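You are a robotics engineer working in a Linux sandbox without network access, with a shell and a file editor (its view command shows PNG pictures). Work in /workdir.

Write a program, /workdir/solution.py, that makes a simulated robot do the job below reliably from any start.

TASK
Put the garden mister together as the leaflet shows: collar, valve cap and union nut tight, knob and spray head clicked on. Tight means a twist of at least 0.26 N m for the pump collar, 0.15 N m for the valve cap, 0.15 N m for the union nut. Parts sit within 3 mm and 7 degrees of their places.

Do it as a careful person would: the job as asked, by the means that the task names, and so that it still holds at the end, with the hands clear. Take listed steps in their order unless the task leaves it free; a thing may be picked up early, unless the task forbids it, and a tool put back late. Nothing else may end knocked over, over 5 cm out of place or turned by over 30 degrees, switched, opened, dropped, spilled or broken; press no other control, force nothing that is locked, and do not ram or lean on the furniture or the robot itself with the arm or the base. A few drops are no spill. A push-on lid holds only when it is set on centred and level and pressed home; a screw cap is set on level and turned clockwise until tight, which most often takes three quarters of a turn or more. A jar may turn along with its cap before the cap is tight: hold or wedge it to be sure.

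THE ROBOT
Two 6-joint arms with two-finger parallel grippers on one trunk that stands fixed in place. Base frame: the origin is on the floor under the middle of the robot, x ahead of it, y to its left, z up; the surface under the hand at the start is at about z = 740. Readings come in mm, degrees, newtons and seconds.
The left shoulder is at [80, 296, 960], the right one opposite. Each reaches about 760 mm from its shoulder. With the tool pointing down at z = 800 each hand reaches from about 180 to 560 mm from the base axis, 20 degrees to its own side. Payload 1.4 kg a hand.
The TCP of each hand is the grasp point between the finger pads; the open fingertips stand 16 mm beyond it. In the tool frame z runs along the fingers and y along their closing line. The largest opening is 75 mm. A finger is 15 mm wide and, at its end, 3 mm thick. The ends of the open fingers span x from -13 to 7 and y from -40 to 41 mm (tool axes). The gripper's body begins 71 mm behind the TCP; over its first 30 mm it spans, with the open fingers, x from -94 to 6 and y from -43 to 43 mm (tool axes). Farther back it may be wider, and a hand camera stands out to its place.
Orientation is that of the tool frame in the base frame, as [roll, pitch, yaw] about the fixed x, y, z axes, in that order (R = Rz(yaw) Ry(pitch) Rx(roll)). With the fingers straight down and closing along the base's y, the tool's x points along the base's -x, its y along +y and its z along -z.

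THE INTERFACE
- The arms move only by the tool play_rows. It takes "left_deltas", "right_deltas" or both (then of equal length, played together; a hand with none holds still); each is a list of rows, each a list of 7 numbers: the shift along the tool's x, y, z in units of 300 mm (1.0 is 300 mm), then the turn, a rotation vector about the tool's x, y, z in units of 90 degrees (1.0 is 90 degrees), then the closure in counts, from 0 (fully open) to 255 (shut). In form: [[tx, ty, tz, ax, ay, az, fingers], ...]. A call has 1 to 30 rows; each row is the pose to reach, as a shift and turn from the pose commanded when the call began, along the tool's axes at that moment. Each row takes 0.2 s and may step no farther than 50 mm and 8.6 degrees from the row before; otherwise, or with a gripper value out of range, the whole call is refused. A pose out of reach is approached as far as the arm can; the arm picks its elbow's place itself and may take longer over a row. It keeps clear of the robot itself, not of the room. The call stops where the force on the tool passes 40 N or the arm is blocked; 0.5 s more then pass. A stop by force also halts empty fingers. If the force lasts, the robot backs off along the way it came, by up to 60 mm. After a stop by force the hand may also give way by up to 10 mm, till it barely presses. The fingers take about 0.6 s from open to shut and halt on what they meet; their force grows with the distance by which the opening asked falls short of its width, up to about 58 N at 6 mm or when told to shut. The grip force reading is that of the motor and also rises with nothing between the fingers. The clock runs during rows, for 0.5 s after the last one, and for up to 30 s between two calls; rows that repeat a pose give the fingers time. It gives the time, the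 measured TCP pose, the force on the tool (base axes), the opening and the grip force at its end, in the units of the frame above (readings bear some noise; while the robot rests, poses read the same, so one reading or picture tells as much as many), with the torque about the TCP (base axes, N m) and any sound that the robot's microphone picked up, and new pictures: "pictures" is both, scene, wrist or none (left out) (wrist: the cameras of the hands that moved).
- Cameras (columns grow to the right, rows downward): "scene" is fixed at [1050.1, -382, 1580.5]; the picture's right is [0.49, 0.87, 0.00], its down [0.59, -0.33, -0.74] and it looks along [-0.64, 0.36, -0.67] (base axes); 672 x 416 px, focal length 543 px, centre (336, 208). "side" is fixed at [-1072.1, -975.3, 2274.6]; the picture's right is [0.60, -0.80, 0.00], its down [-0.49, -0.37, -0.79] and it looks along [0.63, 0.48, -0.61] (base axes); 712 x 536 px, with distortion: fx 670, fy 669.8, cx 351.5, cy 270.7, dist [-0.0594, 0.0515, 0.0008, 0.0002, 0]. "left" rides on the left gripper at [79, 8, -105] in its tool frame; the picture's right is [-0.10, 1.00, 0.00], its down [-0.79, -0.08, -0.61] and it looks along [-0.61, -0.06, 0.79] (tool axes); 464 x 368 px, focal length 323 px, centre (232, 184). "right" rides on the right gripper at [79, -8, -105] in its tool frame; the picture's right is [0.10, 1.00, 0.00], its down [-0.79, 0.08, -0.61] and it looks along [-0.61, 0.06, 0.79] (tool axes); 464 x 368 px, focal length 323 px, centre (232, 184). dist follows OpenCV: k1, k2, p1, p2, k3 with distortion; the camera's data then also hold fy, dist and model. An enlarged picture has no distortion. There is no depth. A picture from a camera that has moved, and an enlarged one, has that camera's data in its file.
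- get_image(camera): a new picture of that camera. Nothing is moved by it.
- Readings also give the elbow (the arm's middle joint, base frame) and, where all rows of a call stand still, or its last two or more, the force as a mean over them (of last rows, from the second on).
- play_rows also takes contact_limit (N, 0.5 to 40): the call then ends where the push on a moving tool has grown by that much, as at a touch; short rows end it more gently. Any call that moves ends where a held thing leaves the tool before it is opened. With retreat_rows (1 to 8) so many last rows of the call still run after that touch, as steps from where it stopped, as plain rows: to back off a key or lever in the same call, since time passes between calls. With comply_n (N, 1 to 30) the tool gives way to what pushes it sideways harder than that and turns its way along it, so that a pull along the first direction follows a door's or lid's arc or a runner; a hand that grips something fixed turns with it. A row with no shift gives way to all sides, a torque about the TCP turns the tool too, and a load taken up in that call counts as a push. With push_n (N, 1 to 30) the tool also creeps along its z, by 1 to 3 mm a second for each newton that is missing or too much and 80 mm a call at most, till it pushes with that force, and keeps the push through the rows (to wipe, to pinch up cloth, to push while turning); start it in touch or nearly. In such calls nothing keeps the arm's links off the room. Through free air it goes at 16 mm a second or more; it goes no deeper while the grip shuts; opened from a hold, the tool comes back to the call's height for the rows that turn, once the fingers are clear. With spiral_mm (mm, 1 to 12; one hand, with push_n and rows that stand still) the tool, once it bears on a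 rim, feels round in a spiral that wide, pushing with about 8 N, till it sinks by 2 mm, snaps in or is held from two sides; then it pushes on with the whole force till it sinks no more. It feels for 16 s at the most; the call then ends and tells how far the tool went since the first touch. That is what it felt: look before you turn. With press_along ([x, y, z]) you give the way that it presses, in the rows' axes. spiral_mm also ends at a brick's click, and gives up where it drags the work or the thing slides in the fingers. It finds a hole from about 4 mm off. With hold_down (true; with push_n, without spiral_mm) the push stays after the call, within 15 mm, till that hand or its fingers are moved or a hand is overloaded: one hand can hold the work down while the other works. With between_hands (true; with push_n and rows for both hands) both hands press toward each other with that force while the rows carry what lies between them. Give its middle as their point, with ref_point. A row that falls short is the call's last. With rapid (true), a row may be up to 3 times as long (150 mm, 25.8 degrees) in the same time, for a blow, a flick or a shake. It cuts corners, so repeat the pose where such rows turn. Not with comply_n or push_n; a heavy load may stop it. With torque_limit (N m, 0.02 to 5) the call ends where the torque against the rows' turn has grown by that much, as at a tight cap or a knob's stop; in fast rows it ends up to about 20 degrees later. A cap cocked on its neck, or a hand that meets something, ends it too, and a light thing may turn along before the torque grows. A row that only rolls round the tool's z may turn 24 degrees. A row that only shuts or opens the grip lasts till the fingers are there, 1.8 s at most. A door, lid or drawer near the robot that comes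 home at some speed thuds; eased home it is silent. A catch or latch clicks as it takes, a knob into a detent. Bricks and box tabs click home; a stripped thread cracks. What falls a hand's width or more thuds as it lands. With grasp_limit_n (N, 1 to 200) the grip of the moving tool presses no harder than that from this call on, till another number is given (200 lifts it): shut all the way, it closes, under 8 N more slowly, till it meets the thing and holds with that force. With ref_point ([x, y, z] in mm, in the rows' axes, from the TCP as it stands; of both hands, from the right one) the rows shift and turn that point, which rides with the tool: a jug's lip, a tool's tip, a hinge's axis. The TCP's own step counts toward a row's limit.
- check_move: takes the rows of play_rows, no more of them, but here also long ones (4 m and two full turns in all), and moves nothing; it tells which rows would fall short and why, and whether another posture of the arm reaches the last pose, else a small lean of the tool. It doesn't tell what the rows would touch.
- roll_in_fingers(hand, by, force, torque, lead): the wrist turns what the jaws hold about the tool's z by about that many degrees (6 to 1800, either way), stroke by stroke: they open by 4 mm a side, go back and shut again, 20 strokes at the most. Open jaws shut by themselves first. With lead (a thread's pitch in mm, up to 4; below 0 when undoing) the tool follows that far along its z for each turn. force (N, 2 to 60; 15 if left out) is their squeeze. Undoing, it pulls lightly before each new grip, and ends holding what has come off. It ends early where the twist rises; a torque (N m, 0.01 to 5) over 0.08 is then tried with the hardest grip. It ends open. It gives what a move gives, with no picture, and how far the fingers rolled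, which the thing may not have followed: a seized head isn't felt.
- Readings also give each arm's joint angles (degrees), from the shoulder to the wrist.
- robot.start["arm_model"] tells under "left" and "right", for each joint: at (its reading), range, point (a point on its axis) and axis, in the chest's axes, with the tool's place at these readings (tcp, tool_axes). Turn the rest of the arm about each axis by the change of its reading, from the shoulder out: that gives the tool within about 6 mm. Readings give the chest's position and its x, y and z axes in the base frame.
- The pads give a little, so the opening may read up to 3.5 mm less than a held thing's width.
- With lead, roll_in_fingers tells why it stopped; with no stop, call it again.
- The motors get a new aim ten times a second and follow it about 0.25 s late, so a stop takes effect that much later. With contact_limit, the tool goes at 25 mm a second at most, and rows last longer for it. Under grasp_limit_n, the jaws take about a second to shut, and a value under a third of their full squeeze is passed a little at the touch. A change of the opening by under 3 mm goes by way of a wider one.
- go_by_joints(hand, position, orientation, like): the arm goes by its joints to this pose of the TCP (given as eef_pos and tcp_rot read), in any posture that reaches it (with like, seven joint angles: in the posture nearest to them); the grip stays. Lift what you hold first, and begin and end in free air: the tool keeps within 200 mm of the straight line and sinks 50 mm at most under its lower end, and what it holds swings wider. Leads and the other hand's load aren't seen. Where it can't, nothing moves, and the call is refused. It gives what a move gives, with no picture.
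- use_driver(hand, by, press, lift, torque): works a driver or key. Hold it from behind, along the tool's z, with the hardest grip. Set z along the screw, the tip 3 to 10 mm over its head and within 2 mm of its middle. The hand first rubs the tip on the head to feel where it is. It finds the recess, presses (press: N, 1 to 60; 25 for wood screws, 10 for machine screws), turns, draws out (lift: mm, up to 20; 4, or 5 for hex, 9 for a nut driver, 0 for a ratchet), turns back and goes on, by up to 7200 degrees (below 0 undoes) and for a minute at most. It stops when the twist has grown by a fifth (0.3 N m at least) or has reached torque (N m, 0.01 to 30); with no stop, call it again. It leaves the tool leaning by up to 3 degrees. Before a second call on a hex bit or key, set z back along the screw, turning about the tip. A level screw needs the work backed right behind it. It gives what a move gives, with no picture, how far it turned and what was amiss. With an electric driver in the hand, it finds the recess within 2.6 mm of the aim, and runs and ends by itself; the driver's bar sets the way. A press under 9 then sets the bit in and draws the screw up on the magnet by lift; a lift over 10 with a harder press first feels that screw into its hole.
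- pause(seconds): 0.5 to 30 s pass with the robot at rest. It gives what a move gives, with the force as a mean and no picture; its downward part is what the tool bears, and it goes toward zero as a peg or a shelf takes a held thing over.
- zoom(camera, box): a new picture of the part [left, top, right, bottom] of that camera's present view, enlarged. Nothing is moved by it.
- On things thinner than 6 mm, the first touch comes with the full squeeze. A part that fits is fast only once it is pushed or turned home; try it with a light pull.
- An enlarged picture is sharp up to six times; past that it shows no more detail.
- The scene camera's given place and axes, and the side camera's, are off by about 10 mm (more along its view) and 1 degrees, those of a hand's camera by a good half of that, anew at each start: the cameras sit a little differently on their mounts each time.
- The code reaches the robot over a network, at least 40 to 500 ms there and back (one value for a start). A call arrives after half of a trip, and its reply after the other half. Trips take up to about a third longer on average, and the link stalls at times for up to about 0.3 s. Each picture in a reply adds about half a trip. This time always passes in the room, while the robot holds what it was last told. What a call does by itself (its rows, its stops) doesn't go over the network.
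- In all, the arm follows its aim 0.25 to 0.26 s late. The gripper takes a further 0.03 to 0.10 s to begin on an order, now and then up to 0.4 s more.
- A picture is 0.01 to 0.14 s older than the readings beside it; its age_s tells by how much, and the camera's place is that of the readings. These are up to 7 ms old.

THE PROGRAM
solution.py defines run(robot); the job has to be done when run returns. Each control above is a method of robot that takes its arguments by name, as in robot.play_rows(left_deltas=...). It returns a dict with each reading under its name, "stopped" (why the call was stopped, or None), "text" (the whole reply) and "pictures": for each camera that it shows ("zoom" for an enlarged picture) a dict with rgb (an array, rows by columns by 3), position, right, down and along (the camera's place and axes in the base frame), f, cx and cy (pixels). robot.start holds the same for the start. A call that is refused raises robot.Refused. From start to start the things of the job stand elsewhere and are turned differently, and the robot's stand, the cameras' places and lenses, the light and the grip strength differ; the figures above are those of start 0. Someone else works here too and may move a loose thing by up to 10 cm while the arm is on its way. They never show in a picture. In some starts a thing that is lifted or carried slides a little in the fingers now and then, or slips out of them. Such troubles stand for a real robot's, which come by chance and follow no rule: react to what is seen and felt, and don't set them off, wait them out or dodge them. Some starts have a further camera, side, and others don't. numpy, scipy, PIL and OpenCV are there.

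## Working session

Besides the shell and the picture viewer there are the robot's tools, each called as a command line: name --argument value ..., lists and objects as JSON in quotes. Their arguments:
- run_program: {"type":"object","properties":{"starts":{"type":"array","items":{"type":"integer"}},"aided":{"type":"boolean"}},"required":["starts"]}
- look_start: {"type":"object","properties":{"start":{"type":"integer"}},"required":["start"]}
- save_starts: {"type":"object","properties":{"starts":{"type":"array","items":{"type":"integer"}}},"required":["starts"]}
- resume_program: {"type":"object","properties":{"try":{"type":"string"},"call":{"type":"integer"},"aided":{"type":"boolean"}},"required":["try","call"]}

Start 0 reads:
clock: 0.0
left_eef_pos: [317.3, 234.7, 1011.3]
left_tcp_rot: [-179.7, 0.2, 179.7]
left_force: [-0.5, 0.1, 0.4]
left_wrist_torque: [0.02, -0.01, -0.01]
left_width: 75.2
left_grasp_force: 0.0
left_joint angles: [12.1, 8.1, 0.0, 88.8, 82.9, 89.7, 11.8]
left_elbow: [116.0, 287.9, 1221.1]
right_eef_pos: [288.2, -418.7, 1010.6]
right_tcp_rot: [-179.5, 0.0, 179.6]
right_force: [0.6, 0.2, -0.3]
right_wrist_torque: [0.0, 0.03, -0.01]
right_width: 75.2
right_grasp_force: 0.1
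right_joint angles: [-23.4, 5.6, 0.0, 91.7, 82.5, 90.5, -22.9]
right_elbow: [102.0, -318.0, 1223.0]
chest position: [0.1, 0.0, 959.9]
chest axes: [[1.0, 0.0, 0.0], [0.0, 1.0, 0.0], [0.0, 0.0, 1.0]]
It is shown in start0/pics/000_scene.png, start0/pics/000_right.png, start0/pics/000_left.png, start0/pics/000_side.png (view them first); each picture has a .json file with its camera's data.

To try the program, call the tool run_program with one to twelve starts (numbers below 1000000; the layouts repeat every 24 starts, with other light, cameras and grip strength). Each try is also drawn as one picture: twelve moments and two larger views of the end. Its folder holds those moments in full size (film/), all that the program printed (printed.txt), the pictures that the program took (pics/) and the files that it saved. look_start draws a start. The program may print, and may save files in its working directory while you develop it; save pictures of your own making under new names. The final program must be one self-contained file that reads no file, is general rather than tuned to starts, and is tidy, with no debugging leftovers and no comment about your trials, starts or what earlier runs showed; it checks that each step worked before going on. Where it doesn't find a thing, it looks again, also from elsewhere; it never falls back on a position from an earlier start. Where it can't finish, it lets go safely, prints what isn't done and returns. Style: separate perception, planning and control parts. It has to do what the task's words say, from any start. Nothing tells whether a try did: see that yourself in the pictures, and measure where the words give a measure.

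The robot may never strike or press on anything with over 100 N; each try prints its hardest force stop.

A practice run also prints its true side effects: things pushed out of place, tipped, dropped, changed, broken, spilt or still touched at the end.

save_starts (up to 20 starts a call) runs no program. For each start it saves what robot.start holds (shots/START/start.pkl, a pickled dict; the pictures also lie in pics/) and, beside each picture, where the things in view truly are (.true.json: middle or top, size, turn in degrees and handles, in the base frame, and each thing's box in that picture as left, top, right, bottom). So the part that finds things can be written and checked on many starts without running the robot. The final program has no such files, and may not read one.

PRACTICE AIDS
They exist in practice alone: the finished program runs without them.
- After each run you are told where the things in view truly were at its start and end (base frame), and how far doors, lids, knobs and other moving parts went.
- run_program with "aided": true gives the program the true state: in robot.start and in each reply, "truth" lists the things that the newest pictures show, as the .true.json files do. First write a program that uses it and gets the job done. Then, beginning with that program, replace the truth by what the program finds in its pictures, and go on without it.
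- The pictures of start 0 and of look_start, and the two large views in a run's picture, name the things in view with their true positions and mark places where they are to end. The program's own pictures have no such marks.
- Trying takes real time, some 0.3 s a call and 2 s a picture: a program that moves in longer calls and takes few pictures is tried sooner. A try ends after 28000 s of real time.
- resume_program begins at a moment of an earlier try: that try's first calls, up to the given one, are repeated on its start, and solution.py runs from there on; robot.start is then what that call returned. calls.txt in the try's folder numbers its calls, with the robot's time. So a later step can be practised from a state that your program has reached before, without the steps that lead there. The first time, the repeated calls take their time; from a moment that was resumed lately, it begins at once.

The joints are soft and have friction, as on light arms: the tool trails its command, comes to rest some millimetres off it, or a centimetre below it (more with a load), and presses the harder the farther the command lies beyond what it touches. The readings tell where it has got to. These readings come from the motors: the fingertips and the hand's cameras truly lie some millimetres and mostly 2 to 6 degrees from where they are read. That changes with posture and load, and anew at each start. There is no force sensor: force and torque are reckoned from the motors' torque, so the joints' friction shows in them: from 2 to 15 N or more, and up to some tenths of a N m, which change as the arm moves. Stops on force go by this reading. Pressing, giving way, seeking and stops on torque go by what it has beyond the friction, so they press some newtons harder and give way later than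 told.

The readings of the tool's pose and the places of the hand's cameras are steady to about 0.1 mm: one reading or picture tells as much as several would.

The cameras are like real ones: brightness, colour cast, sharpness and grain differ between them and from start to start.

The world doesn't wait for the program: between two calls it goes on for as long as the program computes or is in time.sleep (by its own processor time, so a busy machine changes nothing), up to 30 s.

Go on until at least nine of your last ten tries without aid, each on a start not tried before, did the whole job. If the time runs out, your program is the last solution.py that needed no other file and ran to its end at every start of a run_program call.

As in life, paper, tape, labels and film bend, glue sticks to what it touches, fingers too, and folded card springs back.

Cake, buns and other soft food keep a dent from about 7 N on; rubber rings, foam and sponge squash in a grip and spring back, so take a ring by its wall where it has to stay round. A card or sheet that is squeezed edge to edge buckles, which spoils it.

```bash
cd /workdir; ls -laR . | head -50; cat start0/pics/*.json; nproc; free -g; python3 -c "import sys,numpy,scipy,cv2,PIL;print(sys.version,numpy.__version__,scipy.__version__,cv2.__version__)"; pip list 2>/dev/null
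```

```text
.:
total 16
drwxr-xr-x  4 agent agent 4096 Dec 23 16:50 .
drwxr-xr-x 22 root  root  4096 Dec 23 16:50 ..
drwxr-xr-x  2 agent agent 4096 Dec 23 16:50 pics
drwxr-xr-x  3 agent agent 4096 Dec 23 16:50 start0

./pics:
total 8
drwxr-xr-x 2 agent agent 4096 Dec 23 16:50 .
drwxr-xr-x 4 agent agent 4096 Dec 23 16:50 ..

./start0:
total 12
drwxr-xr-x 3 agent agent 4096 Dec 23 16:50 .
drwxr-xr-x 4 agent agent 4096 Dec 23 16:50 ..
drwxr-xr-x 2 agent agent 4096 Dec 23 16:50 pics

./start0/pics:
total 1548
drwxr-xr-x 2 agent agent   4096 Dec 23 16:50 .
drwxr-xr-x 3 agent agent   4096 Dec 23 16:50 ..
-rw-r--r-- 1 agent agent    196 Jan  1  1970 000_left.json
-rw-r--r-- 1 agent agent 258994 Jan  1  1970 000_left.png
-rw-r--r-- 1 agent agent    198 Jan  1  1970 000_right.json
-rw-r--r-- 1 agent agent 261353 Jan  1  1970 000_right.png
-rw-r--r-- 1 agent agent    195 Jan  1  1970 000_scene.json
-rw-r--r-- 1 agent agent 459798 Jan  1  1970 000_scene.png
-rw-r--r-- 1 agent agent    275 Jan  1  1970 000_side.json
-rw-r--r-- 1 agent agent 573284 Jan  1  1970 000_side.png
{"position": [238.2, 242.9, 1115.3], "right": [0.1022, 0.9948, -0.0041], "down": [0.785, -0.0781, 0.6146], "along": [0.6109, -0.0661, -0.7888], "f": 322.8, "cx": 232.0, "cy": 184.0, "age_s": 0.04}{"position": [208.9, -425.2, 1115.9], "right": [-0.0908, 0.9958, -0.0074], "down": [0.7879, 0.0764, 0.6111], "along": [0.6092, 0.0496, -0.7915], "f": 322.8, "cx": 232.0, "cy": 184.0, "age_s": 0.046}{"position": [1050.1, -382.0, 1580.5], "right": [0.488, 0.8729, 0.0], "down": [0.5885, -0.329, -0.7386], "along": [-0.6447, 0.3604, -0.6742], "f": 543.4, "cx": 336.0, "cy": 208.0, "age_s": 0.031}{"position": [-1072.1, -975.3, 2274.6], "right": [0.6035, -0.7973, 0.0], "down": [-0.4868, -0.3685, -0.792], "along": [0.6315, 0.478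, -0.6106], "f": 670.0, "cx": 351.5, "cy": 270.7, "fy": 669.8, "dist": [-0.0594, 0.0515, 0.0008, 0.0002, 0], "model": "radial", "age_s": 0.032}2
               total        used        free      shared  buff/cache   available
Mem:               3           0           3           0           0           3
Swap:              0           0           0
3.13.15 (main, Aug  5 2026, 12:25:43) [GCC 15.3.0] 2.3.5 1.16.1 4.12.0
```

View /workdir/start0/pics/000_scene.png

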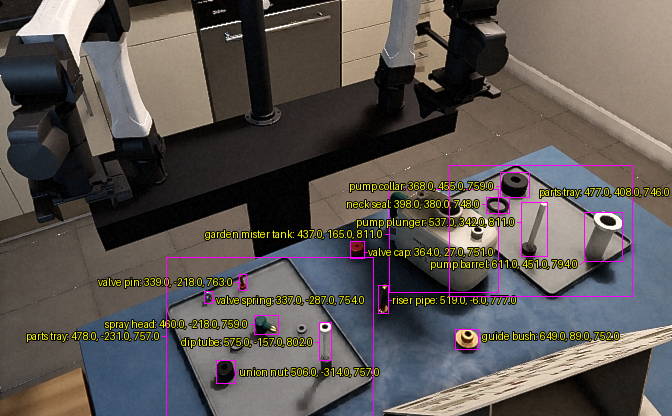

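View /workdir/start0/pics/000_right.png

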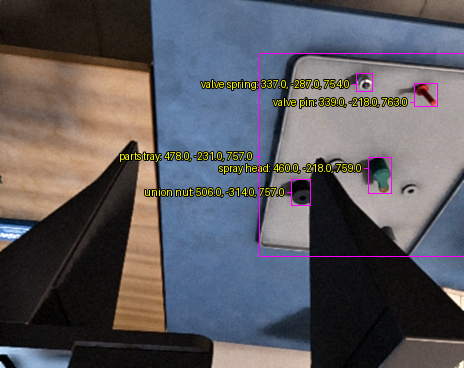

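View /workdir/start0/pics/000_left.png

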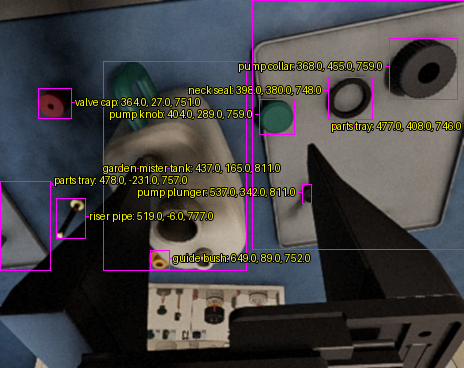

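View /workdir/start0/pics/000_side.png

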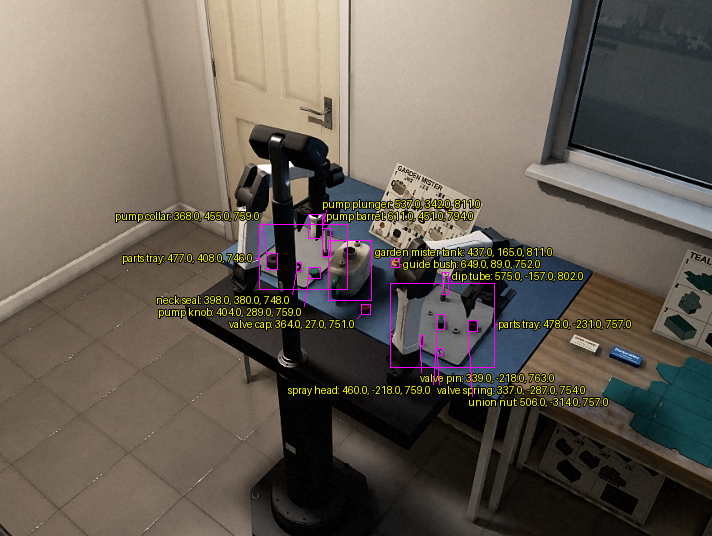

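save_starts --starts '[0,1,2,3,4,5,6,7,8,9,10,11]'

```text
shots/0: start.pkl, pics/000_scene.true.json, pics/000_right.true.json, pics/000_left.true.json, pics/000_side.true.json
shots/1: start.pkl, pics/000_scene.true.json, pics/000_right.true.json, pics/000_left.true.json, pics/000_side.true.json
shots/2: start.pkl, pics/000_scene.true.json, pics/000_right.true.json, pics/000_left.true.json, pics/000_side.true.json
shots/3: start.pkl, pics/000_scene.true.json, pics/000_right.true.json, pics/000_left.true.json, pics/000_side.true.json
shots/4: start.pkl, pics/000_scene.true.json, pics/000_right.true.json, pics/000_left.true.json, pics/000_side.true.json
shots/5: start.pkl, pics/000_scene.true.json, pics/000_right.true.json, pics/000_left.true.json, pics/000_side.true.json
shots/6: start.pkl, pics/000_scene.true.json, pics/000_right.true.json, pics/000_left.true.json, pics/000_side.true.json
shots/7: start.pkl, pics/000_scene.true.json, pics/000_right.true.json, pics/000_left.true.json, pics/000_side.true.json
shots/8: start.pkl, pics/000_scene.true.json, pics/000_right.true.json, pics/000_left.true.json, pics/000_side.true.json
shots/9: start.pkl, pics/000_scene.true.json, pics/000_right.true.json, pics/000_left.true.json, pics/000_side.true.json
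shots/10: start.pkl, pics/000_scene.true.json, pics/000_right.true.json, pics/000_left.true.json, pics/000_side.true.json
shots/11: start.pkl, pics/000_scene.true.json, pics/000_right.true.json, pics/000_left.true.json, pics/000_side.true.json
```

```bash
cd /workdir; ls -R shots | head -40; cat shots/0/pics/*scene*.true.json; python3 -c "
import pickle
d=pickle.load(open('shots/0/start.pkl','rb'))
for k,v in d.items():
    if k!='pictures': print(k,repr(v))
for k,v in d['pictures'].items(): print(k,{a:b for a,b in v.items() if a!='rgb'})
"
```

```text
shots:
0
1
10
11
2
3
4
5
6
7
8
9

shots/0:
pics
start.pkl

shots/0/pics:
000_left.json
000_left.png
000_left.true.json
000_right.json
000_right.png
000_right.true.json
000_scene.json
000_scene.png
000_scene.true.json
000_side.json
000_side.png
000_side.true.json

shots/1:
pics
start.pkl

shots/1/pics:
000_left.json
000_left.png
000_left.true.json
{"time_s": 0.0, "things": [{"name": "garden mister tank", "centre": [437.0, 165.0, 811.0], "size": [248.0, 116.0, 142.0], "yaw": 14.0, "tilt": 0, "foot_top_z": [740.0, 882.0], "box": [389, 189, 498, 292]}, {"name": "neck seal", "centre": [398.0, 380.0, 748.0], "size": [50.0, 50.0, 9.0], "yaw": -152.0, "tilt": 0, "foot_top_z": [744.0, 753.0], "box": [486, 197, 509, 213]}, {"name": "pump barrel", "centre": [611.0, 451.0, 794.0], "size": [50.0, 50.0, 100.0], "yaw": -40.0, "tilt": 0, "foot_top_z": [744.0, 844.0], "box": [584, 212, 622, 261]}, {"name": "pump plunger", "centre": [537.0, 342.0, 811.0], "size": [30.0, 30.0, 135.0], "yaw": -30.0, "tilt": 0, "foot_top_z": [744.0, 879.0], "box": [521, 202, 547, 256]}, {"name": "guide bush", "centre": [649.0, 89.0, 752.0], "size": [39.0, 39.0, 24.0], "yaw": -76.0, "tilt": 0, "foot_top_z": [740.0, 764.0], "box": [455, 329, 478, 349]}, {"name":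 "valve pin", "centre": [339.0, -218.0, 763.0], "size": [13.0, 13.0, 38.0], "yaw": -21.0, "tilt": 0, "foot_top_z": [744.0, 782.0], "box": [239, 274, 246, 290]}, {"name": "valve spring", "centre": [337.0, -287.0, 754.0], "size": [12.0, 12.0, 20.0], "yaw": -162.0, "tilt": 0, "foot_top_z": [744.0, 764.0], "box": [204, 291, 212, 303]}, {"name": "dip tube", "centre": [575.0, -157.0, 802.0], "size": [19.0, 19.0, 117.0], "yaw": -88.0, "tilt": 0, "foot_top_z": [744.0, 861.0], "box": [319, 322, 331, 360]}, {"name": "riser pipe", "centre": [519.0, -6.0, 777.0], "size": [19.0, 19.0, 74.0], "yaw": -99.0, "tilt": 0, "foot_top_z": [740.0, 814.0], "box": [378, 285, 388, 313]}, {"name": "pump collar", "centre": [368.0, 455.0, 759.0], "size": [58.0, 58.0, 30.0], "yaw": -85.0, "tilt": 0, "foot_top_z": [744.0, 774.0], "box": [500, 172, 529, 197]}, {"name": "pump knob", "centre": [404.0, 289.0, 759.0], "size": [40.0, 40.0, 30.0], "yaw": -97.0, "tilt": 0, "foot_top_z": [744.0, 774.0]}, {"name": "valve cap", "centre": [364.0, 27.0, 751.0], "size": [28.0, 28.0, 21.0], "yaw": -81.0, "tilt": 0, "foot_top_z": [740.0, 761.0], "box": [350, 241, 364, 258]}, {"name": "union nut", "centre": [506.0, -314.0, 757.0], "size": [28.0, 28.0, 25.0], "yaw": 148.0, "tilt": 0, "foot_top_z": [744.0, 769.0], "box": [216, 360, 235, 383]}, {"name": "spray head", "centre": [460.0, -218.0, 759.0], "size": [22.0, 47.0, 30.0], "yaw": 119.0, "tilt": 0, "foot_top_z": [744.0, 774.0], "box": [254, 315, 278, 334]}, {"name": "parts tray", "centre": [477.0, 408.0, 746.0], "size": [260.0, 330.0, 13.0], "yaw": -85.0, "tilt": 0, "foot_top_z": [740.0, 753.0], "box": [449, 165, 632, 296]}, {"name": "parts tray", "centre": [478.0, -231.0, 757.0], "size": [260.0, 330.0, 34.0], "yaw": -88.0, "tilt": 0, "foot_top_z": [740.0, 774.0], "box":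 [166, 257, 373, 416]}]}stopped None
text 'clock: 0.0\nleft_eef_pos: [317.3, 234.7, 1011.3]\nleft_tcp_rot: [-179.7, 0.2, 179.7]\nleft_force: [-0.5, 0.1, 0.4]\nleft_wrist_torque: [0.02, -0.01, -0.01]\nleft_width: 75.2\nleft_grasp_force: 0.0\nleft_joint angles: [12.1, 8.1, 0.0, 88.8, 82.9, 89.7, 11.8]\nleft_elbow: [116.0, 287.9, 1221.1]\nright_eef_pos: [288.2, -418.7, 1010.6]\nright_tcp_rot: [-179.5, 0.0, 179.6]\nright_force: [0.6, 0.2, -0.3]\nright_wrist_torque: [0.0, 0.03, -0.01]\nright_width: 75.2\nright_grasp_force: 0.1\nright_joint angles: [-23.4, 5.6, 0.0, 91.7, 82.5, 90.5, -22.9]\nright_elbow: [102.0, -318.0, 1223.0]\nchest position: [0.1, 0.0, 959.9]\nchest axes: [[1.0, 0.0, 0.0], [0.0, 1.0, 0.0], [0.0, 0.0, 1.0]]'
clock 0.0
left_eef_pos [317.3, 234.7, 1011.3]
left_tcp_rot [-179.7, 0.2, 179.7]
left_force [-0.5, 0.1, 0.4]
left_wrist_torque [0.02, -0.01, -0.01]
left_width 75.2
left_grasp_force 0.0
left_joint angles [12.1, 8.1, 0.0, 88.8, 82.9, 89.7, 11.8]
left_elbow [116.0, 287.9, 1221.1]
right_eef_pos [288.2, -418.7, 1010.6]
right_tcp_rot [-179.5, 0.0, 179.6]
right_force [0.6, 0.2, -0.3]
right_wrist_torque [0.0, 0.03, -0.01]
right_width 75.2
right_grasp_force 0.1
right_joint angles [-23.4, 5.6, 0.0, 91.7, 82.5, 90.5, -22.9]
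right_elbow [102.0, -318.0, 1223.0]
chest position [0.1, 0.0, 959.9]
chest axes [[1.0, 0.0, 0.0], [0.0, 1.0, 0.0], [0.0, 0.0, 1.0]]
arm_model {'left': {'at': [12.13, 8.09, 0.0, 88.8, 82.91, 89.74, 11.83], 'range': [[-148.0, 173.0], [-88.0, 118.0], [0.0, 0.0], [2.0, 175.0], [-88.0, 88.0], [2.0, 178.0], [-118.0, 118.0]], 'point': [[60.0, 300.0, -40.9], [79.5, 295.8, 0.0], [79.5, 295.8, 0.0], [115.9, 288.0, 261.4], [360.7, 235.3, 291.6], [399.6, 227.0, 217.7], [361.0, 235.1, 182.3]], 'axis': [[0.0, 0.0, -1.0], [0.2102, 0.9777, 0.0], [0.0, 0.0, 0.0], [0.2102, 0.9777, 0.0], [0.2102, 0.9777, 0.0], [0.9777, -0.2102, 0.0037], [-0.0026, 0.0052, 1.0]], 'slides': [False, False, False, False, False, False, False], 'tcp': [317.4, 234.7, 51.2], 'tool_axes': [[-1.0, 0.0052, -0.0027], [0.0053, 1.0, -0.0052], [0.0026, -0.0052, -1.0]]}, 'right': {'at': [-23.37, 5.6, 0.0, 91.74, 82.5, 90.45, -22.94], 'range': [[-148.0, 173.0], [-88.0, 118.0], [0.0, 0.0], [2.0, 175.0], [-88.0, 88.0], [2.0, 178.0], [-118.0, 118.0]], 'point': [[60.0, -300.0, -40.9], [78.4, -307.9, 0.0], [78.4, -307.9, 0.0], [102.0, -318.1, 262.7], [332.1, -417.6, 290.9], [368.6, -433.3, 217.0], [332.3, -418.0, 181.6]], 'axis': [[0.0, 0.0, 1.0], [0.3967, 0.918, 0.0], [0.0, 0.0, 0.0], [0.3967, 0.918, 0.0], [0.3967, 0.918, 0.0], [-0.918, 0.3967, -0.0027], [-0.0006, -0.0083, -1.0]], 'slides': [False, False, False, False, False, False, False], 'tcp': [288.2, -418.7, 50.7], 'tool_axes': [[-1.0, 0.0075, 0.0006], [0.0075, 0.9999, -0.0083], [-0.0006, -0.0083, -1.0]]}}
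scene {'position': array([1050.1, -382. , 1580.5]), 'right': array([0.488 , 0.8729, 0.    ]), 'down': array([ 0.5885, -0.329 , -0.7386]), 'along': array([-0.6447,  0.3604, -0.6742]), 'f': 543.4, 'cx': 336.0, 'cy': 208.0, 'age_s': 0.031}
right {'position': array([ 208.9, -425.2, 1115.9]), 'right': array([-0.0908,  0.9958, -0.0074]), 'down': array([0.7879, 0.0764, 0.6111]), 'along': array([ 0.6092,  0.0496, -0.7915]), 'f': 322.8, 'cx': 232.0, 'cy': 184.0, 'age_s': 0.046}
left {'position': array([ 238.2,  242.9, 1115.3]), 'right': array([ 0.1022,  0.9948, -0.0041]), 'down': array([ 0.785 , -0.0781,  0.6146]), 'along': array([ 0.6109, -0.0661, -0.7888]), 'f': 322.8, 'cx': 232.0, 'cy': 184.0, 'age_s': 0.04}
side {'position': array([-1072.1,  -975.3,  2274.6]), 'right': array([ 0.6035, -0.7973,  0.    ]), 'down': array([-0.4868, -0.3685, -0.792 ]), 'along': array([ 0.6315,  0.478 , -0.6106]), 'f': 670.0, 'cx': 351.5, 'cy': 270.7, 'fy': 669.8, 'dist': array([-0.0594,  0.0515,  0.0008,  0.0002,  0.    ]), 'model': 'radial', 'age_s': 0.032}
```

```bash
cd /workdir; mkdir -p tmp; python3 -c "
from PIL import Image
ims=[Image.open(f'shots/{i}/pics/000_scene.png') for i in range(12)]
print([i.size for i in ims])
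W,H=672,416
m=Image.new('RGB',(W*3,H*4))
for k,i in enumerate(ims): m.paste(i,((k%3)*W,(k//3)*H))
m.save('tmp/m.png')
"
cat > solution.py <<'E'
import numpy as np
def run(robot):
    robot.zoom(camera='side', box=[370,155,490,255])
    robot.zoom(camera='scene', box=[380,160,520,300])
    robot.zoom(camera='scene', box=[480,160,640,280])
    robot.zoom(camera='scene', box=[180,260,340,400])
    robot.zoom(camera='scene', box=[340,230,490,360])
    robot.zoom(camera='left', box=[90,50,270,280])
    robot.zoom(camera='left', box=[250,20,464,160])
    robot.zoom(camera='right', box=[280,60,464,230])
    r=robot.check_move(left_deltas=[[0,0,0,0,0.4,0,0]])
    print(r)
    rows=[[0,0,0,0,0.4*(i+1)/10,0,0] for i in range(10)]
    r=robot.play_rows(left_deltas=rows,pictures='wrist')
    print({k:v for k,v in r.items() if k!='pictures'})
    robot.zoom(camera='left', box=[100,50,364,250])
E
```

```text
[(672, 416), (672, 416), (672, 416), (672, 416), (672, 416), (672, 416), (672, 416), (672, 416), (672, 416), (672, 416), (672, 416), (672, 416)]
```

View /workdir/tmp/m.png

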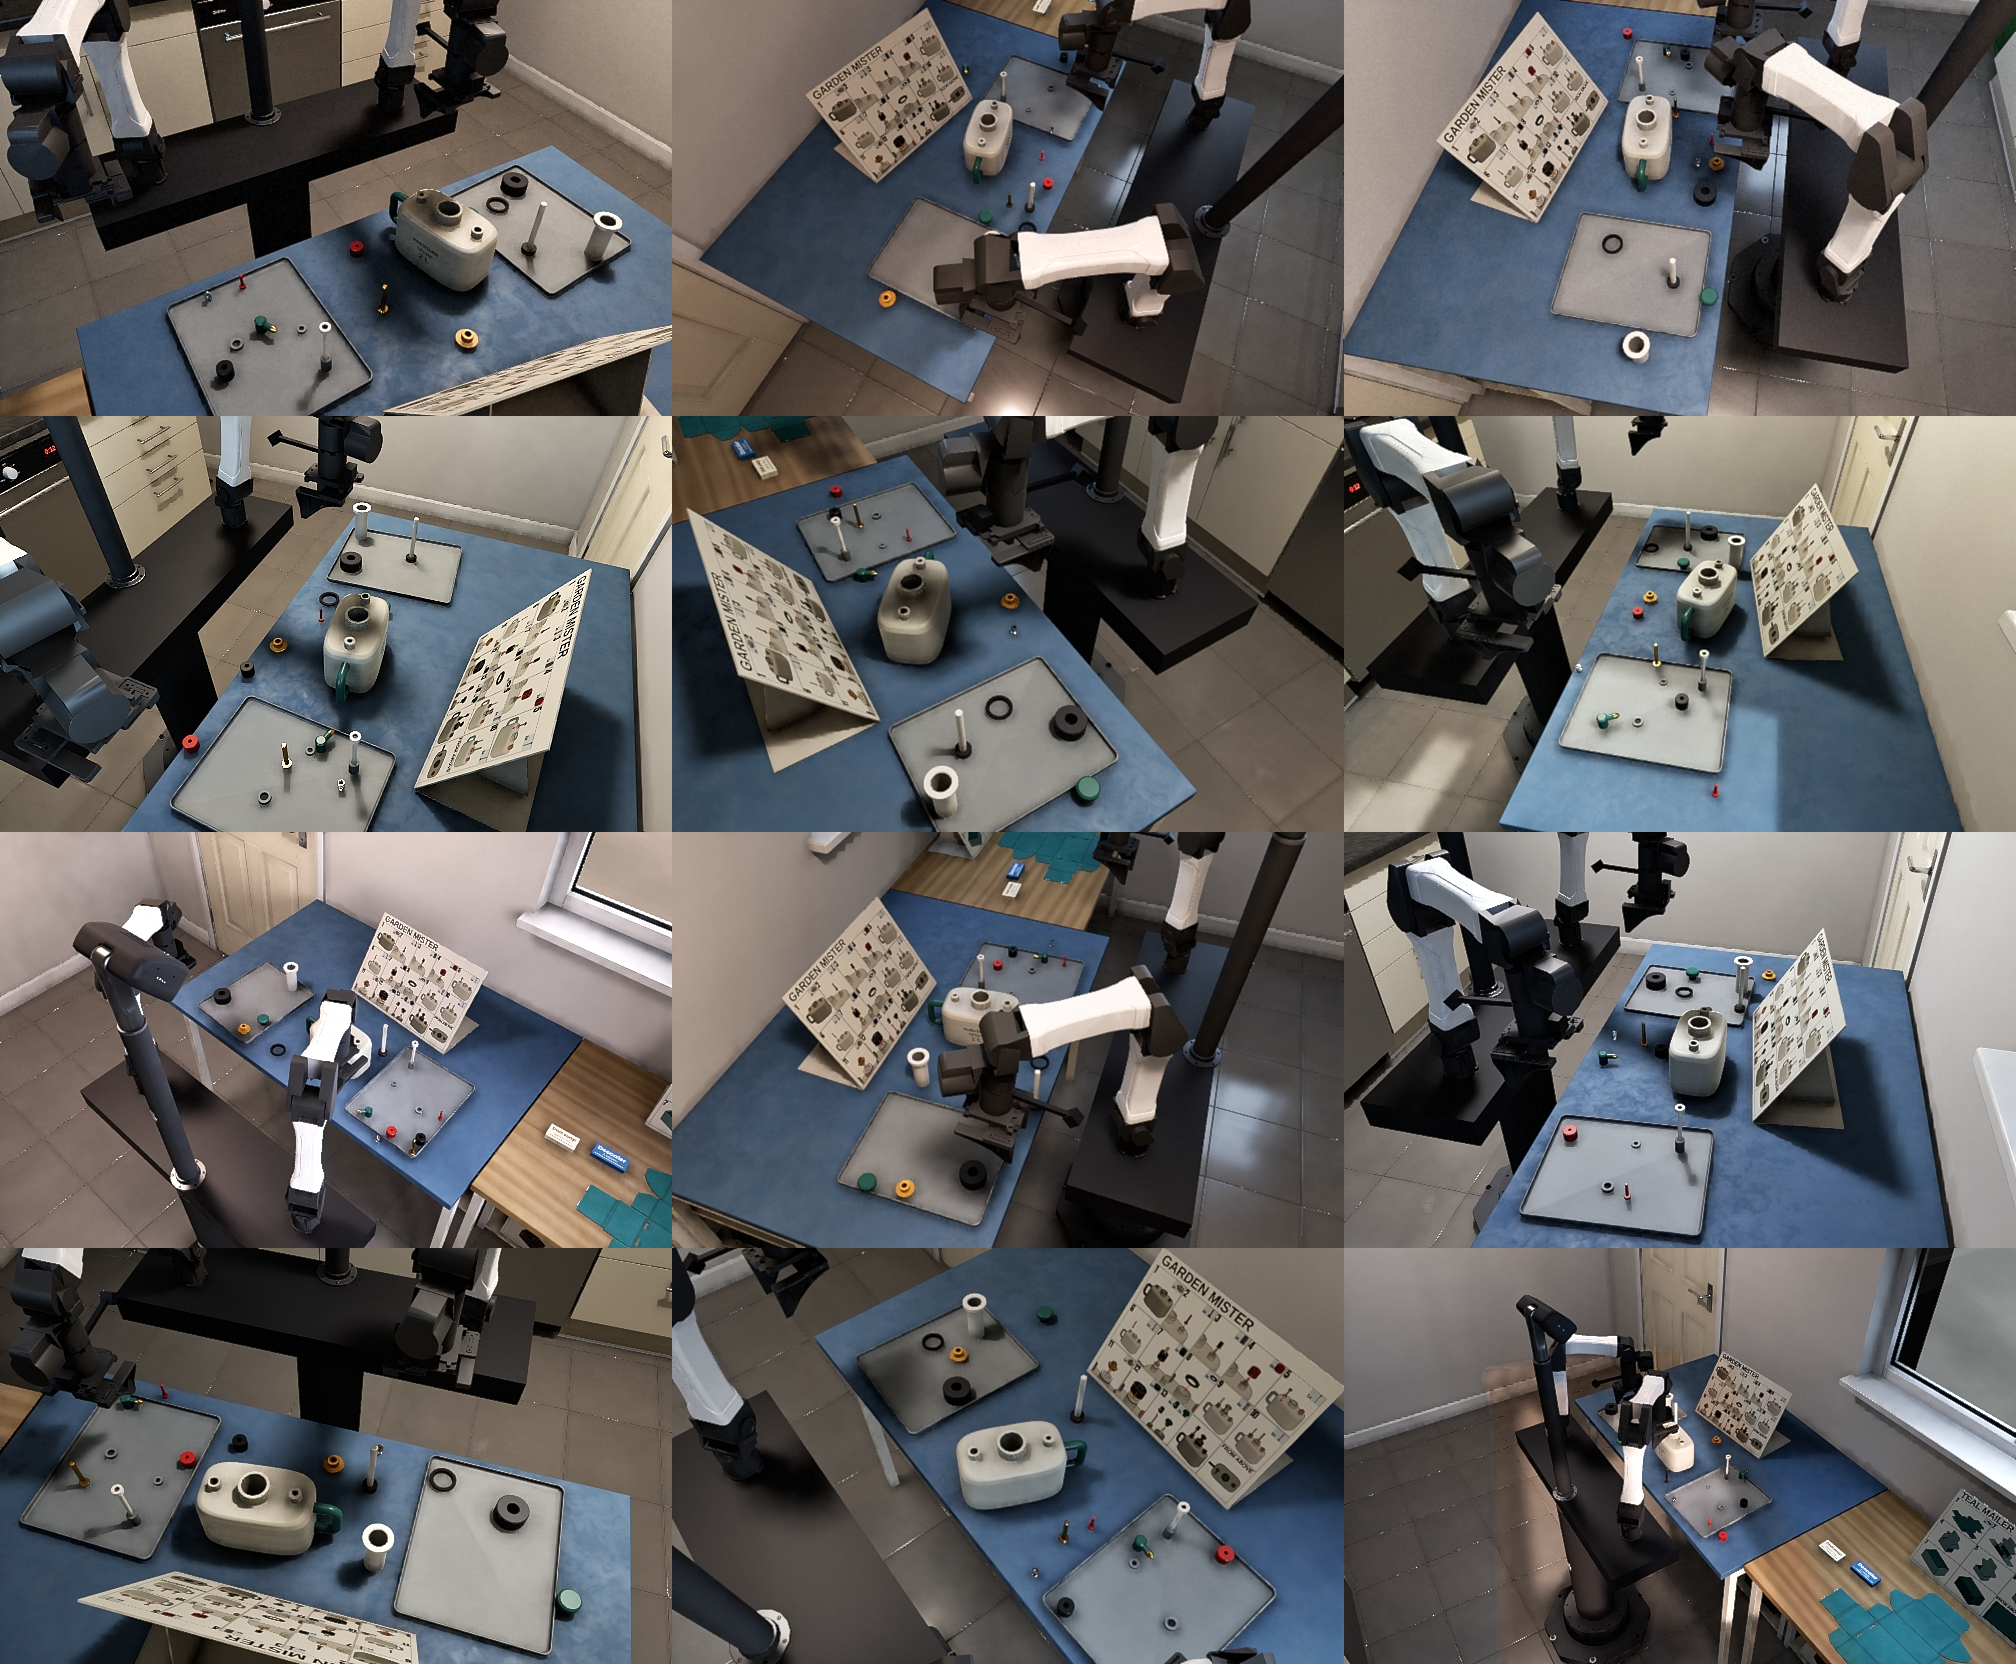

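run_program --starts '[0]' --aided true

```text
start 0: the program ran to its end; ended at 8 s after 11 calls; force stops 0; side effects: none; picture: runs/002_start0/film.png
truly, at the start (base frame, mm): garden mister tank middle [437.0, 165.0, 811.0], turned 14.0 degrees; neck seal middle [398.0, 380.0, 748.0], turned -152.0 degrees; pump barrel middle [611.0, 451.0, 794.0], turned -40.0 degrees; pump plunger middle [537.0, 342.0, 811.0], turned -30.0 degrees; guide bush middle [649.0, 89.0, 752.0], turned -76.0 degrees; valve pin middle [339.0, -218.0, 763.0], turned -21.0 degrees; valve spring middle [337.0, -287.0, 754.0], turned -162.0 degrees; dip tube middle [575.0, -157.0, 802.0], turned -88.0 degrees; riser pipe middle [519.0, -6.0, 777.0], turned -99.0 degrees; pump collar middle [368.0, 455.0, 759.0], turned -85.0 degrees; pump knob middle [404.0, 289.0, 759.0], turned -97.0 degrees; valve cap middle [364.0, 27.0, 751.0], turned -81.0 degrees; union nut middle [506.0, -314.0, 757.0], turned 148.0 degrees; spray head middle [460.0, -218.0, 759.0], turned 119.0 degrees; parts tray middle [477.0, 408.0, 746.0], turned -85.0 degrees; parts tray middle [478.0, -231.0, 757.0], turned -88.0 degrees
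truly, at the end (base frame, mm): garden mister tank middle [437.0, 165.0, 811.0], turned 14.0 degrees; neck seal middle [398.0, 380.0, 748.0], turned -152.0 degrees; pump barrel middle [611.0, 451.0, 794.0], turned -40.0 degrees; pump plunger middle [537.0, 342.0, 811.0], turned -30.0 degrees; guide bush middle [649.0, 89.0, 752.0], turned -76.0 degrees; valve pin middle [339.0, -218.0, 763.0], turned -21.0 degrees; valve spring middle [337.0, -287.0, 754.0], turned -162.0 degrees; dip tube middle [575.0, -157.0, 802.0], turned -88.0 degrees; riser pipe middle [519.0, -6.0, 777.0], turned -99.0 degrees; pump collar middle [368.0, 455.0, 759.0], turned -85.0 degrees; pump knob middle [404.0, 289.0, 759.0], turned -97.0 degrees; valve cap middle [364.0, 27.0, 751.0], turned -81.0 degrees; union nut middle [506.0, -314.0, 757.0], turned 148.0 degrees; spray head middle [460.0, -218.0, 759.0], turned 119.0 degrees; parts tray middle [477.0, 408.0, 746.0], turned -85.0 degrees; parts tray middle [478.0, -231.0, 757.0], turned -88.0 degrees
.5, 90.5, -22.9], 'right_elbow': [102.0, -318.0, 1223.0], "left joints allow a turn about the tool's z of": [130.0, -110.0], 'chest position': [0.1, 0.0, 959.9], 'chest axes': [[1.0, 0.0, 0.0], [0.0, 1.0, 0.0], [0.0, 0.0, 1.0]], 'truth': [{'name': 'garden mister tank', 'centre': [437.0, 165.0, 811.0], 'size': [248.0, 116.0, 142.0], 'yaw': 14.0, 'tilt': 0, 'foot_top_z': [740.0, 882.0]}, {'name': 'neck seal', 'centre': [398.0, 380.0, 748.0], 'size': [50.0, 50.0, 9.0], 'yaw': -152.0, 'tilt': 0, 'foot_top_z': [744.0, 753.0]}, {'name': 'pump barrel', 'centre': [611.0, 451.0, 794.0], 'size': [50.0, 50.0, 100.0], 'yaw': -40.0, 'tilt': 0, 'foot_top_z': [744.0, 844.0]}, {'name': 'pump plunger', 'centre': [537.0, 342.0, 811.0], 'size': [30.0, 30.0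, 135.0], 'yaw': -30.0, 'tilt': 0, 'foot_top_z': [744.0, 879.0]}, {'name': 'guide bush', 'centre': [649.0, 89.0, 752.0], 'size': [39.0, 39.0, 24.0], 'yaw': -76.0, 'tilt': 0, 'foot_top_z': [740.0, 764.0]}, {'name': 'valve pin', 'centre': [339.0, -218.0, 763.0], 'size': [13.0, 13.0, 38.0], 'yaw': -21.0, 'tilt': 0, 'foot_top_z': [744.0, 782.0]}, {'name': 'valve spring', 'centre': [337.0, -287.0, 754.0], 'size': [12.0, 12.0, 20.0], 'yaw': -162.0, 'tilt': 0, 'foot_top_z': [744.0, 764.0]}, {'name': 'dip tube', 'centre': [575.0, -157.0, 802.0], 'size': [19.0, 19.0, 117.0], 'yaw': -88.0, 'tilt': 0, 'foot_top_z': [744.0, 861.0]}, {'name': 'riser pipe', 'centre': [519.0, -6.0, 777.0], 'size': [19.0, 19.0, 74.0], 'yaw': -99.0, 'tilt': 0, 'foot_top_z': [740.0, 814.0]}, {'name': 'pump collar', 'centre': [368.0, 455.0, 759.0], 'size': [58.0, 58.0, 30.0], 'yaw': -85.0, 'tilt': 0, 'foot_top_z': [744.0, 774.0]}, {'name': 'pump knob', 'centre': [404.0, 289.0, 759.0], 'size': [40.0, 40.0, 30.0], 'yaw': -97.0, 'tilt': 0, 'foot_top_z': [744.0, 774.0]}, {'name': 'valve cap', 'centre': [364.0, 27.0, 751.0], 'size': [28.0, 28.0, 21.0], 'yaw': -81.0, 'tilt': 0, 'foot_top_z': [740.0, 761.0]}, {'name': 'union nut', 'centre': [506.0, -314.0, 757.0], 'size': [28.0, 28.0, 25.0], 'yaw': 148.0, 'tilt': 0, 'foot_top_z': [744.0, 769.0]}, {'name': 'spray head', 'centre': [460.0, -218.0, 759.0], 'size': [22.0, 47.0, 30.0], 'yaw': 119.0, 'tilt': 0, 'foot_top_z': [744.0, 774.0]}, {'name': 'parts tray', 'centre': [477.0, 408.0, 746.0], 'size': [260.0, 330.0, 13.0], 'yaw': -85.0, 'tilt': 0, 'foot_top_z': [740.0, 753.0]}, {'name': 'parts tray', 'centre': [478.0, -231.0, 757.0], 'size': [260.0, 330.0, 34.0], 'yaw': -88.0, 'tilt': 0, 'foot_top_z': [740.0, 774.0]}]}
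```

```bash
cd /workdir; ls runs/002_start0 runs/002_start0/*/; cat runs/002_start0/calls.txt | cut -c1-300; cat runs/002_start0/printed.txt | cut -c1-1500; cat runs/002_start0/pics/001*.json | cut -c1-600; python3 -c "
from PIL import Image
import glob
for f in sorted(glob.glob('runs/002_start0/pics/*.png')): print(f,Image.open(f).size)"
```

```text
runs/002_start0:
calls.txt
film
film.png
pics
printed.txt
solution.py

runs/002_start0/film/:
00_0s.png
01_0s.png
02_0s.png
03_5s.png
04_5s.png
05_5s.png
06_5s.png
07_5s.png
08_5s.png
09_8s.png
10_8s.png
11_8s.png

runs/002_start0/pics/:
000_left.json
000_left.png
000_right.json
000_right.png
000_scene.json
000_scene.png
000_side.json
000_side.png
001_zoom.json
001_zoom.png
002_zoom.json
002_zoom.png
003_zoom.json
003_zoom.png
004_zoom.json
004_zoom.png
005_zoom.json
005_zoom.png
006_zoom.json
006_zoom.png
007_zoom.json
007_zoom.png
008_zoom.json
008_zoom.png
011_left.json
011_left.png
012_zoom.json
012_zoom.png
1 0.2 s zoom
2 0.9 s zoom
3 1.6 s zoom
4 2.2 s zoom
5 2.9 s zoom
6 3.5 s zoom
7 4.2 s zoom
8 4.8 s zoom
9 5.5 s check_move
10 7.0 s play_rows
11 7.7 s zoom
{'stopped': None, 'text': 'left hand would fall short: row 1 (row 1: joint 4 at its end (1 is at the shoulder); short by 2.0 mm and 31.0 degrees; no clear posture reaches the last pose from here)', 'left hand would fall short': 'row 1 (row 1: joint 4 at its end (1 is at the shoulder); short by 2.0 mm and 31.0 degrees; no clear posture reaches the last pose from here)', 'truth': [{'name': 'garden mister tank', 'centre': [437.0, 165.0, 811.0], 'size': [248.0, 116.0, 142.0], 'yaw': 14.0, 'tilt': 0, 'foot_top_z': [740.0, 882.0]}, {'name': 'neck seal', 'centre': [398.0, 380.0, 748.0], 'size': [50.0, 50.0, 9.0], 'yaw': -152.0, 'tilt': 0, 'foot_top_z': [744.0, 753.0]},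 {'name': 'pump barrel', 'centre': [611.0, 451.0, 794.0], 'size': [50.0, 50.0, 100.0], 'yaw': -40.0, 'tilt': 0, 'foot_top_z': [744.0, 844.0]}, {'name': 'pump plunger', 'centre': [537.0, 342.0, 811.0], 'size': [30.0, 30.0, 135.0], 'yaw': -30.0, 'tilt': 0, 'foot_top_z': [744.0, 879.0]}, {'name': 'guide bush', 'centre': [649.0, 89.0, 752.0], 'size': [39.0, 39.0, 24.0], 'yaw': -76.0, 'tilt': 0, 'foot_top_z': [740.0, 764.0]}, {'name': 'valve pin', 'centre': [339.0, -218.0, 763.0], 'size': [13.0, 13.0, 38.0], 'yaw': -21.0, 'tilt': 0, 'foot_top_z': [744.0, 782.0]}, {'name': 'valve spring', 'centre': [337.0, -287.0, 754.0], 'size': [12.0, 12.0, 20.0], 'yaw': -162.0, 'tilt': 0, 'foot_top_z': [744.0, 764.0]}, {'name': 'dip tube', 'centre': [575.0, -157.0, 802.0], 'size': [19.0, 19.0, 117.0], 'yaw': -88.0, 'tilt': 0, 'foot_top_z'
{'stopped': None, 'text': "clock: 7.0\nleft_eef_pos: [317.4, 234.7, 1010.0]\nleft_tcp_rot: [-179.8, -5.0, 180.0]\nleft_force: [-1.1, 0.3, -0.6]\nleft_wrist_torque: [0.0, 0.01, 0.02]\nleft_width: 75.2\nleft_grasp_force: 0.1\nleft_joint angles: [11.6, 12.7, 0.0, 84.7, 87.5, 88.8, 11.5]\nleft_elbow: [136.9, 284.0, 1218.1]\nleft hand out of reach, approached as far as the arm can: row 3 (row 3: joint 4 at its end (1 is at the shoulder); short by 1.0 mm and 5.0 degrees)\nright_eef_pos: [288.1, -418.8, 1010.5]\nright_tcp_rot: [-179.5, 0.0, 179.5]\nright_force: [0.0, 0.5, 0.2]\nright_wrist_torque: [0.05, -0.02, 0.05]\nright_width: 75.2\nright_grasp_force: 0.0\nright_joint angles: [-23.4, 5.6, 0.0, 91.7, 82.5, 90.5, -22.9]\nright_elbow: [102.0, -318.0, 1223.0]\nleft joints allow a turn about the tool's z of: [130.0, -110.0]\nchest position: [0.1, 0.0, 959.9]\nchest axes: [[1.0, 0.0, 0.0], [0.0, 1.0, 0.0], [0.0, 0.0, 1.0]]", 'clock': 7.0, 'left_eef_pos': [317.4, 234.7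, 1010.0], 'left_tcp_rot': [-179.8, -5.0, 180.0], 'left_force': [-1.1, 0.3, -0.6], 'left_wrist_torque': [0.0, 0.01, 0.02], 'left_width': 75.2, 'left_grasp_force': 0.1, 'left_joint angles': [11.6, 12.7, 0.0, 84.7, 87.5, 88.8, 11.5], 'left_elbow': [136.9, 284.0, 1218.1], 'left hand out of reach, approached as far as the arm can': 'row 3 (row 3: joint 4 at its end (1 is at the shoulder); short by 1.0 mm and 5.0 degrees)', 'right_eef_pos': [288.1, -418.8, 1010.5], 'right_tcp_rot': [-179.5, 0.0, 179.5], 'right_force': [0.0, 0.
{"position": [-1072.1, -975.3, 2274.6], "right": [0.6035, -0.7973, 0.0], "down": [-0.4868, -0.3685, -0.792], "along": [0.6315, 0.478, -0.6106], "f": 3591.1, "cx": -66.5, "cy": 623.0, "age_s": 0.04}
runs/002_start0/pics/000_left.png (464, 368)
runs/002_start0/pics/000_right.png (464, 368)
runs/002_start0/pics/000_scene.png (672, 416)
runs/002_start0/pics/000_side.png (712, 536)
runs/002_start0/pics/001_zoom.png (712, 539)
runs/002_start0/pics/002_zoom.png (672, 416)
runs/002_start0/pics/003_zoom.png (672, 416)
runs/002_start0/pics/004_zoom.png (672, 416)
runs/002_start0/pics/005_zoom.png (672, 416)
runs/002_start0/pics/006_zoom.png (464, 368)
runs/002_start0/pics/007_zoom.png (464, 368)
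runs/002_start0/pics/008_zoom.png (464, 368)
runs/002_start0/pics/011_left.png (464, 368)
runs/002_start0/pics/012_zoom.png (464, 368)
```

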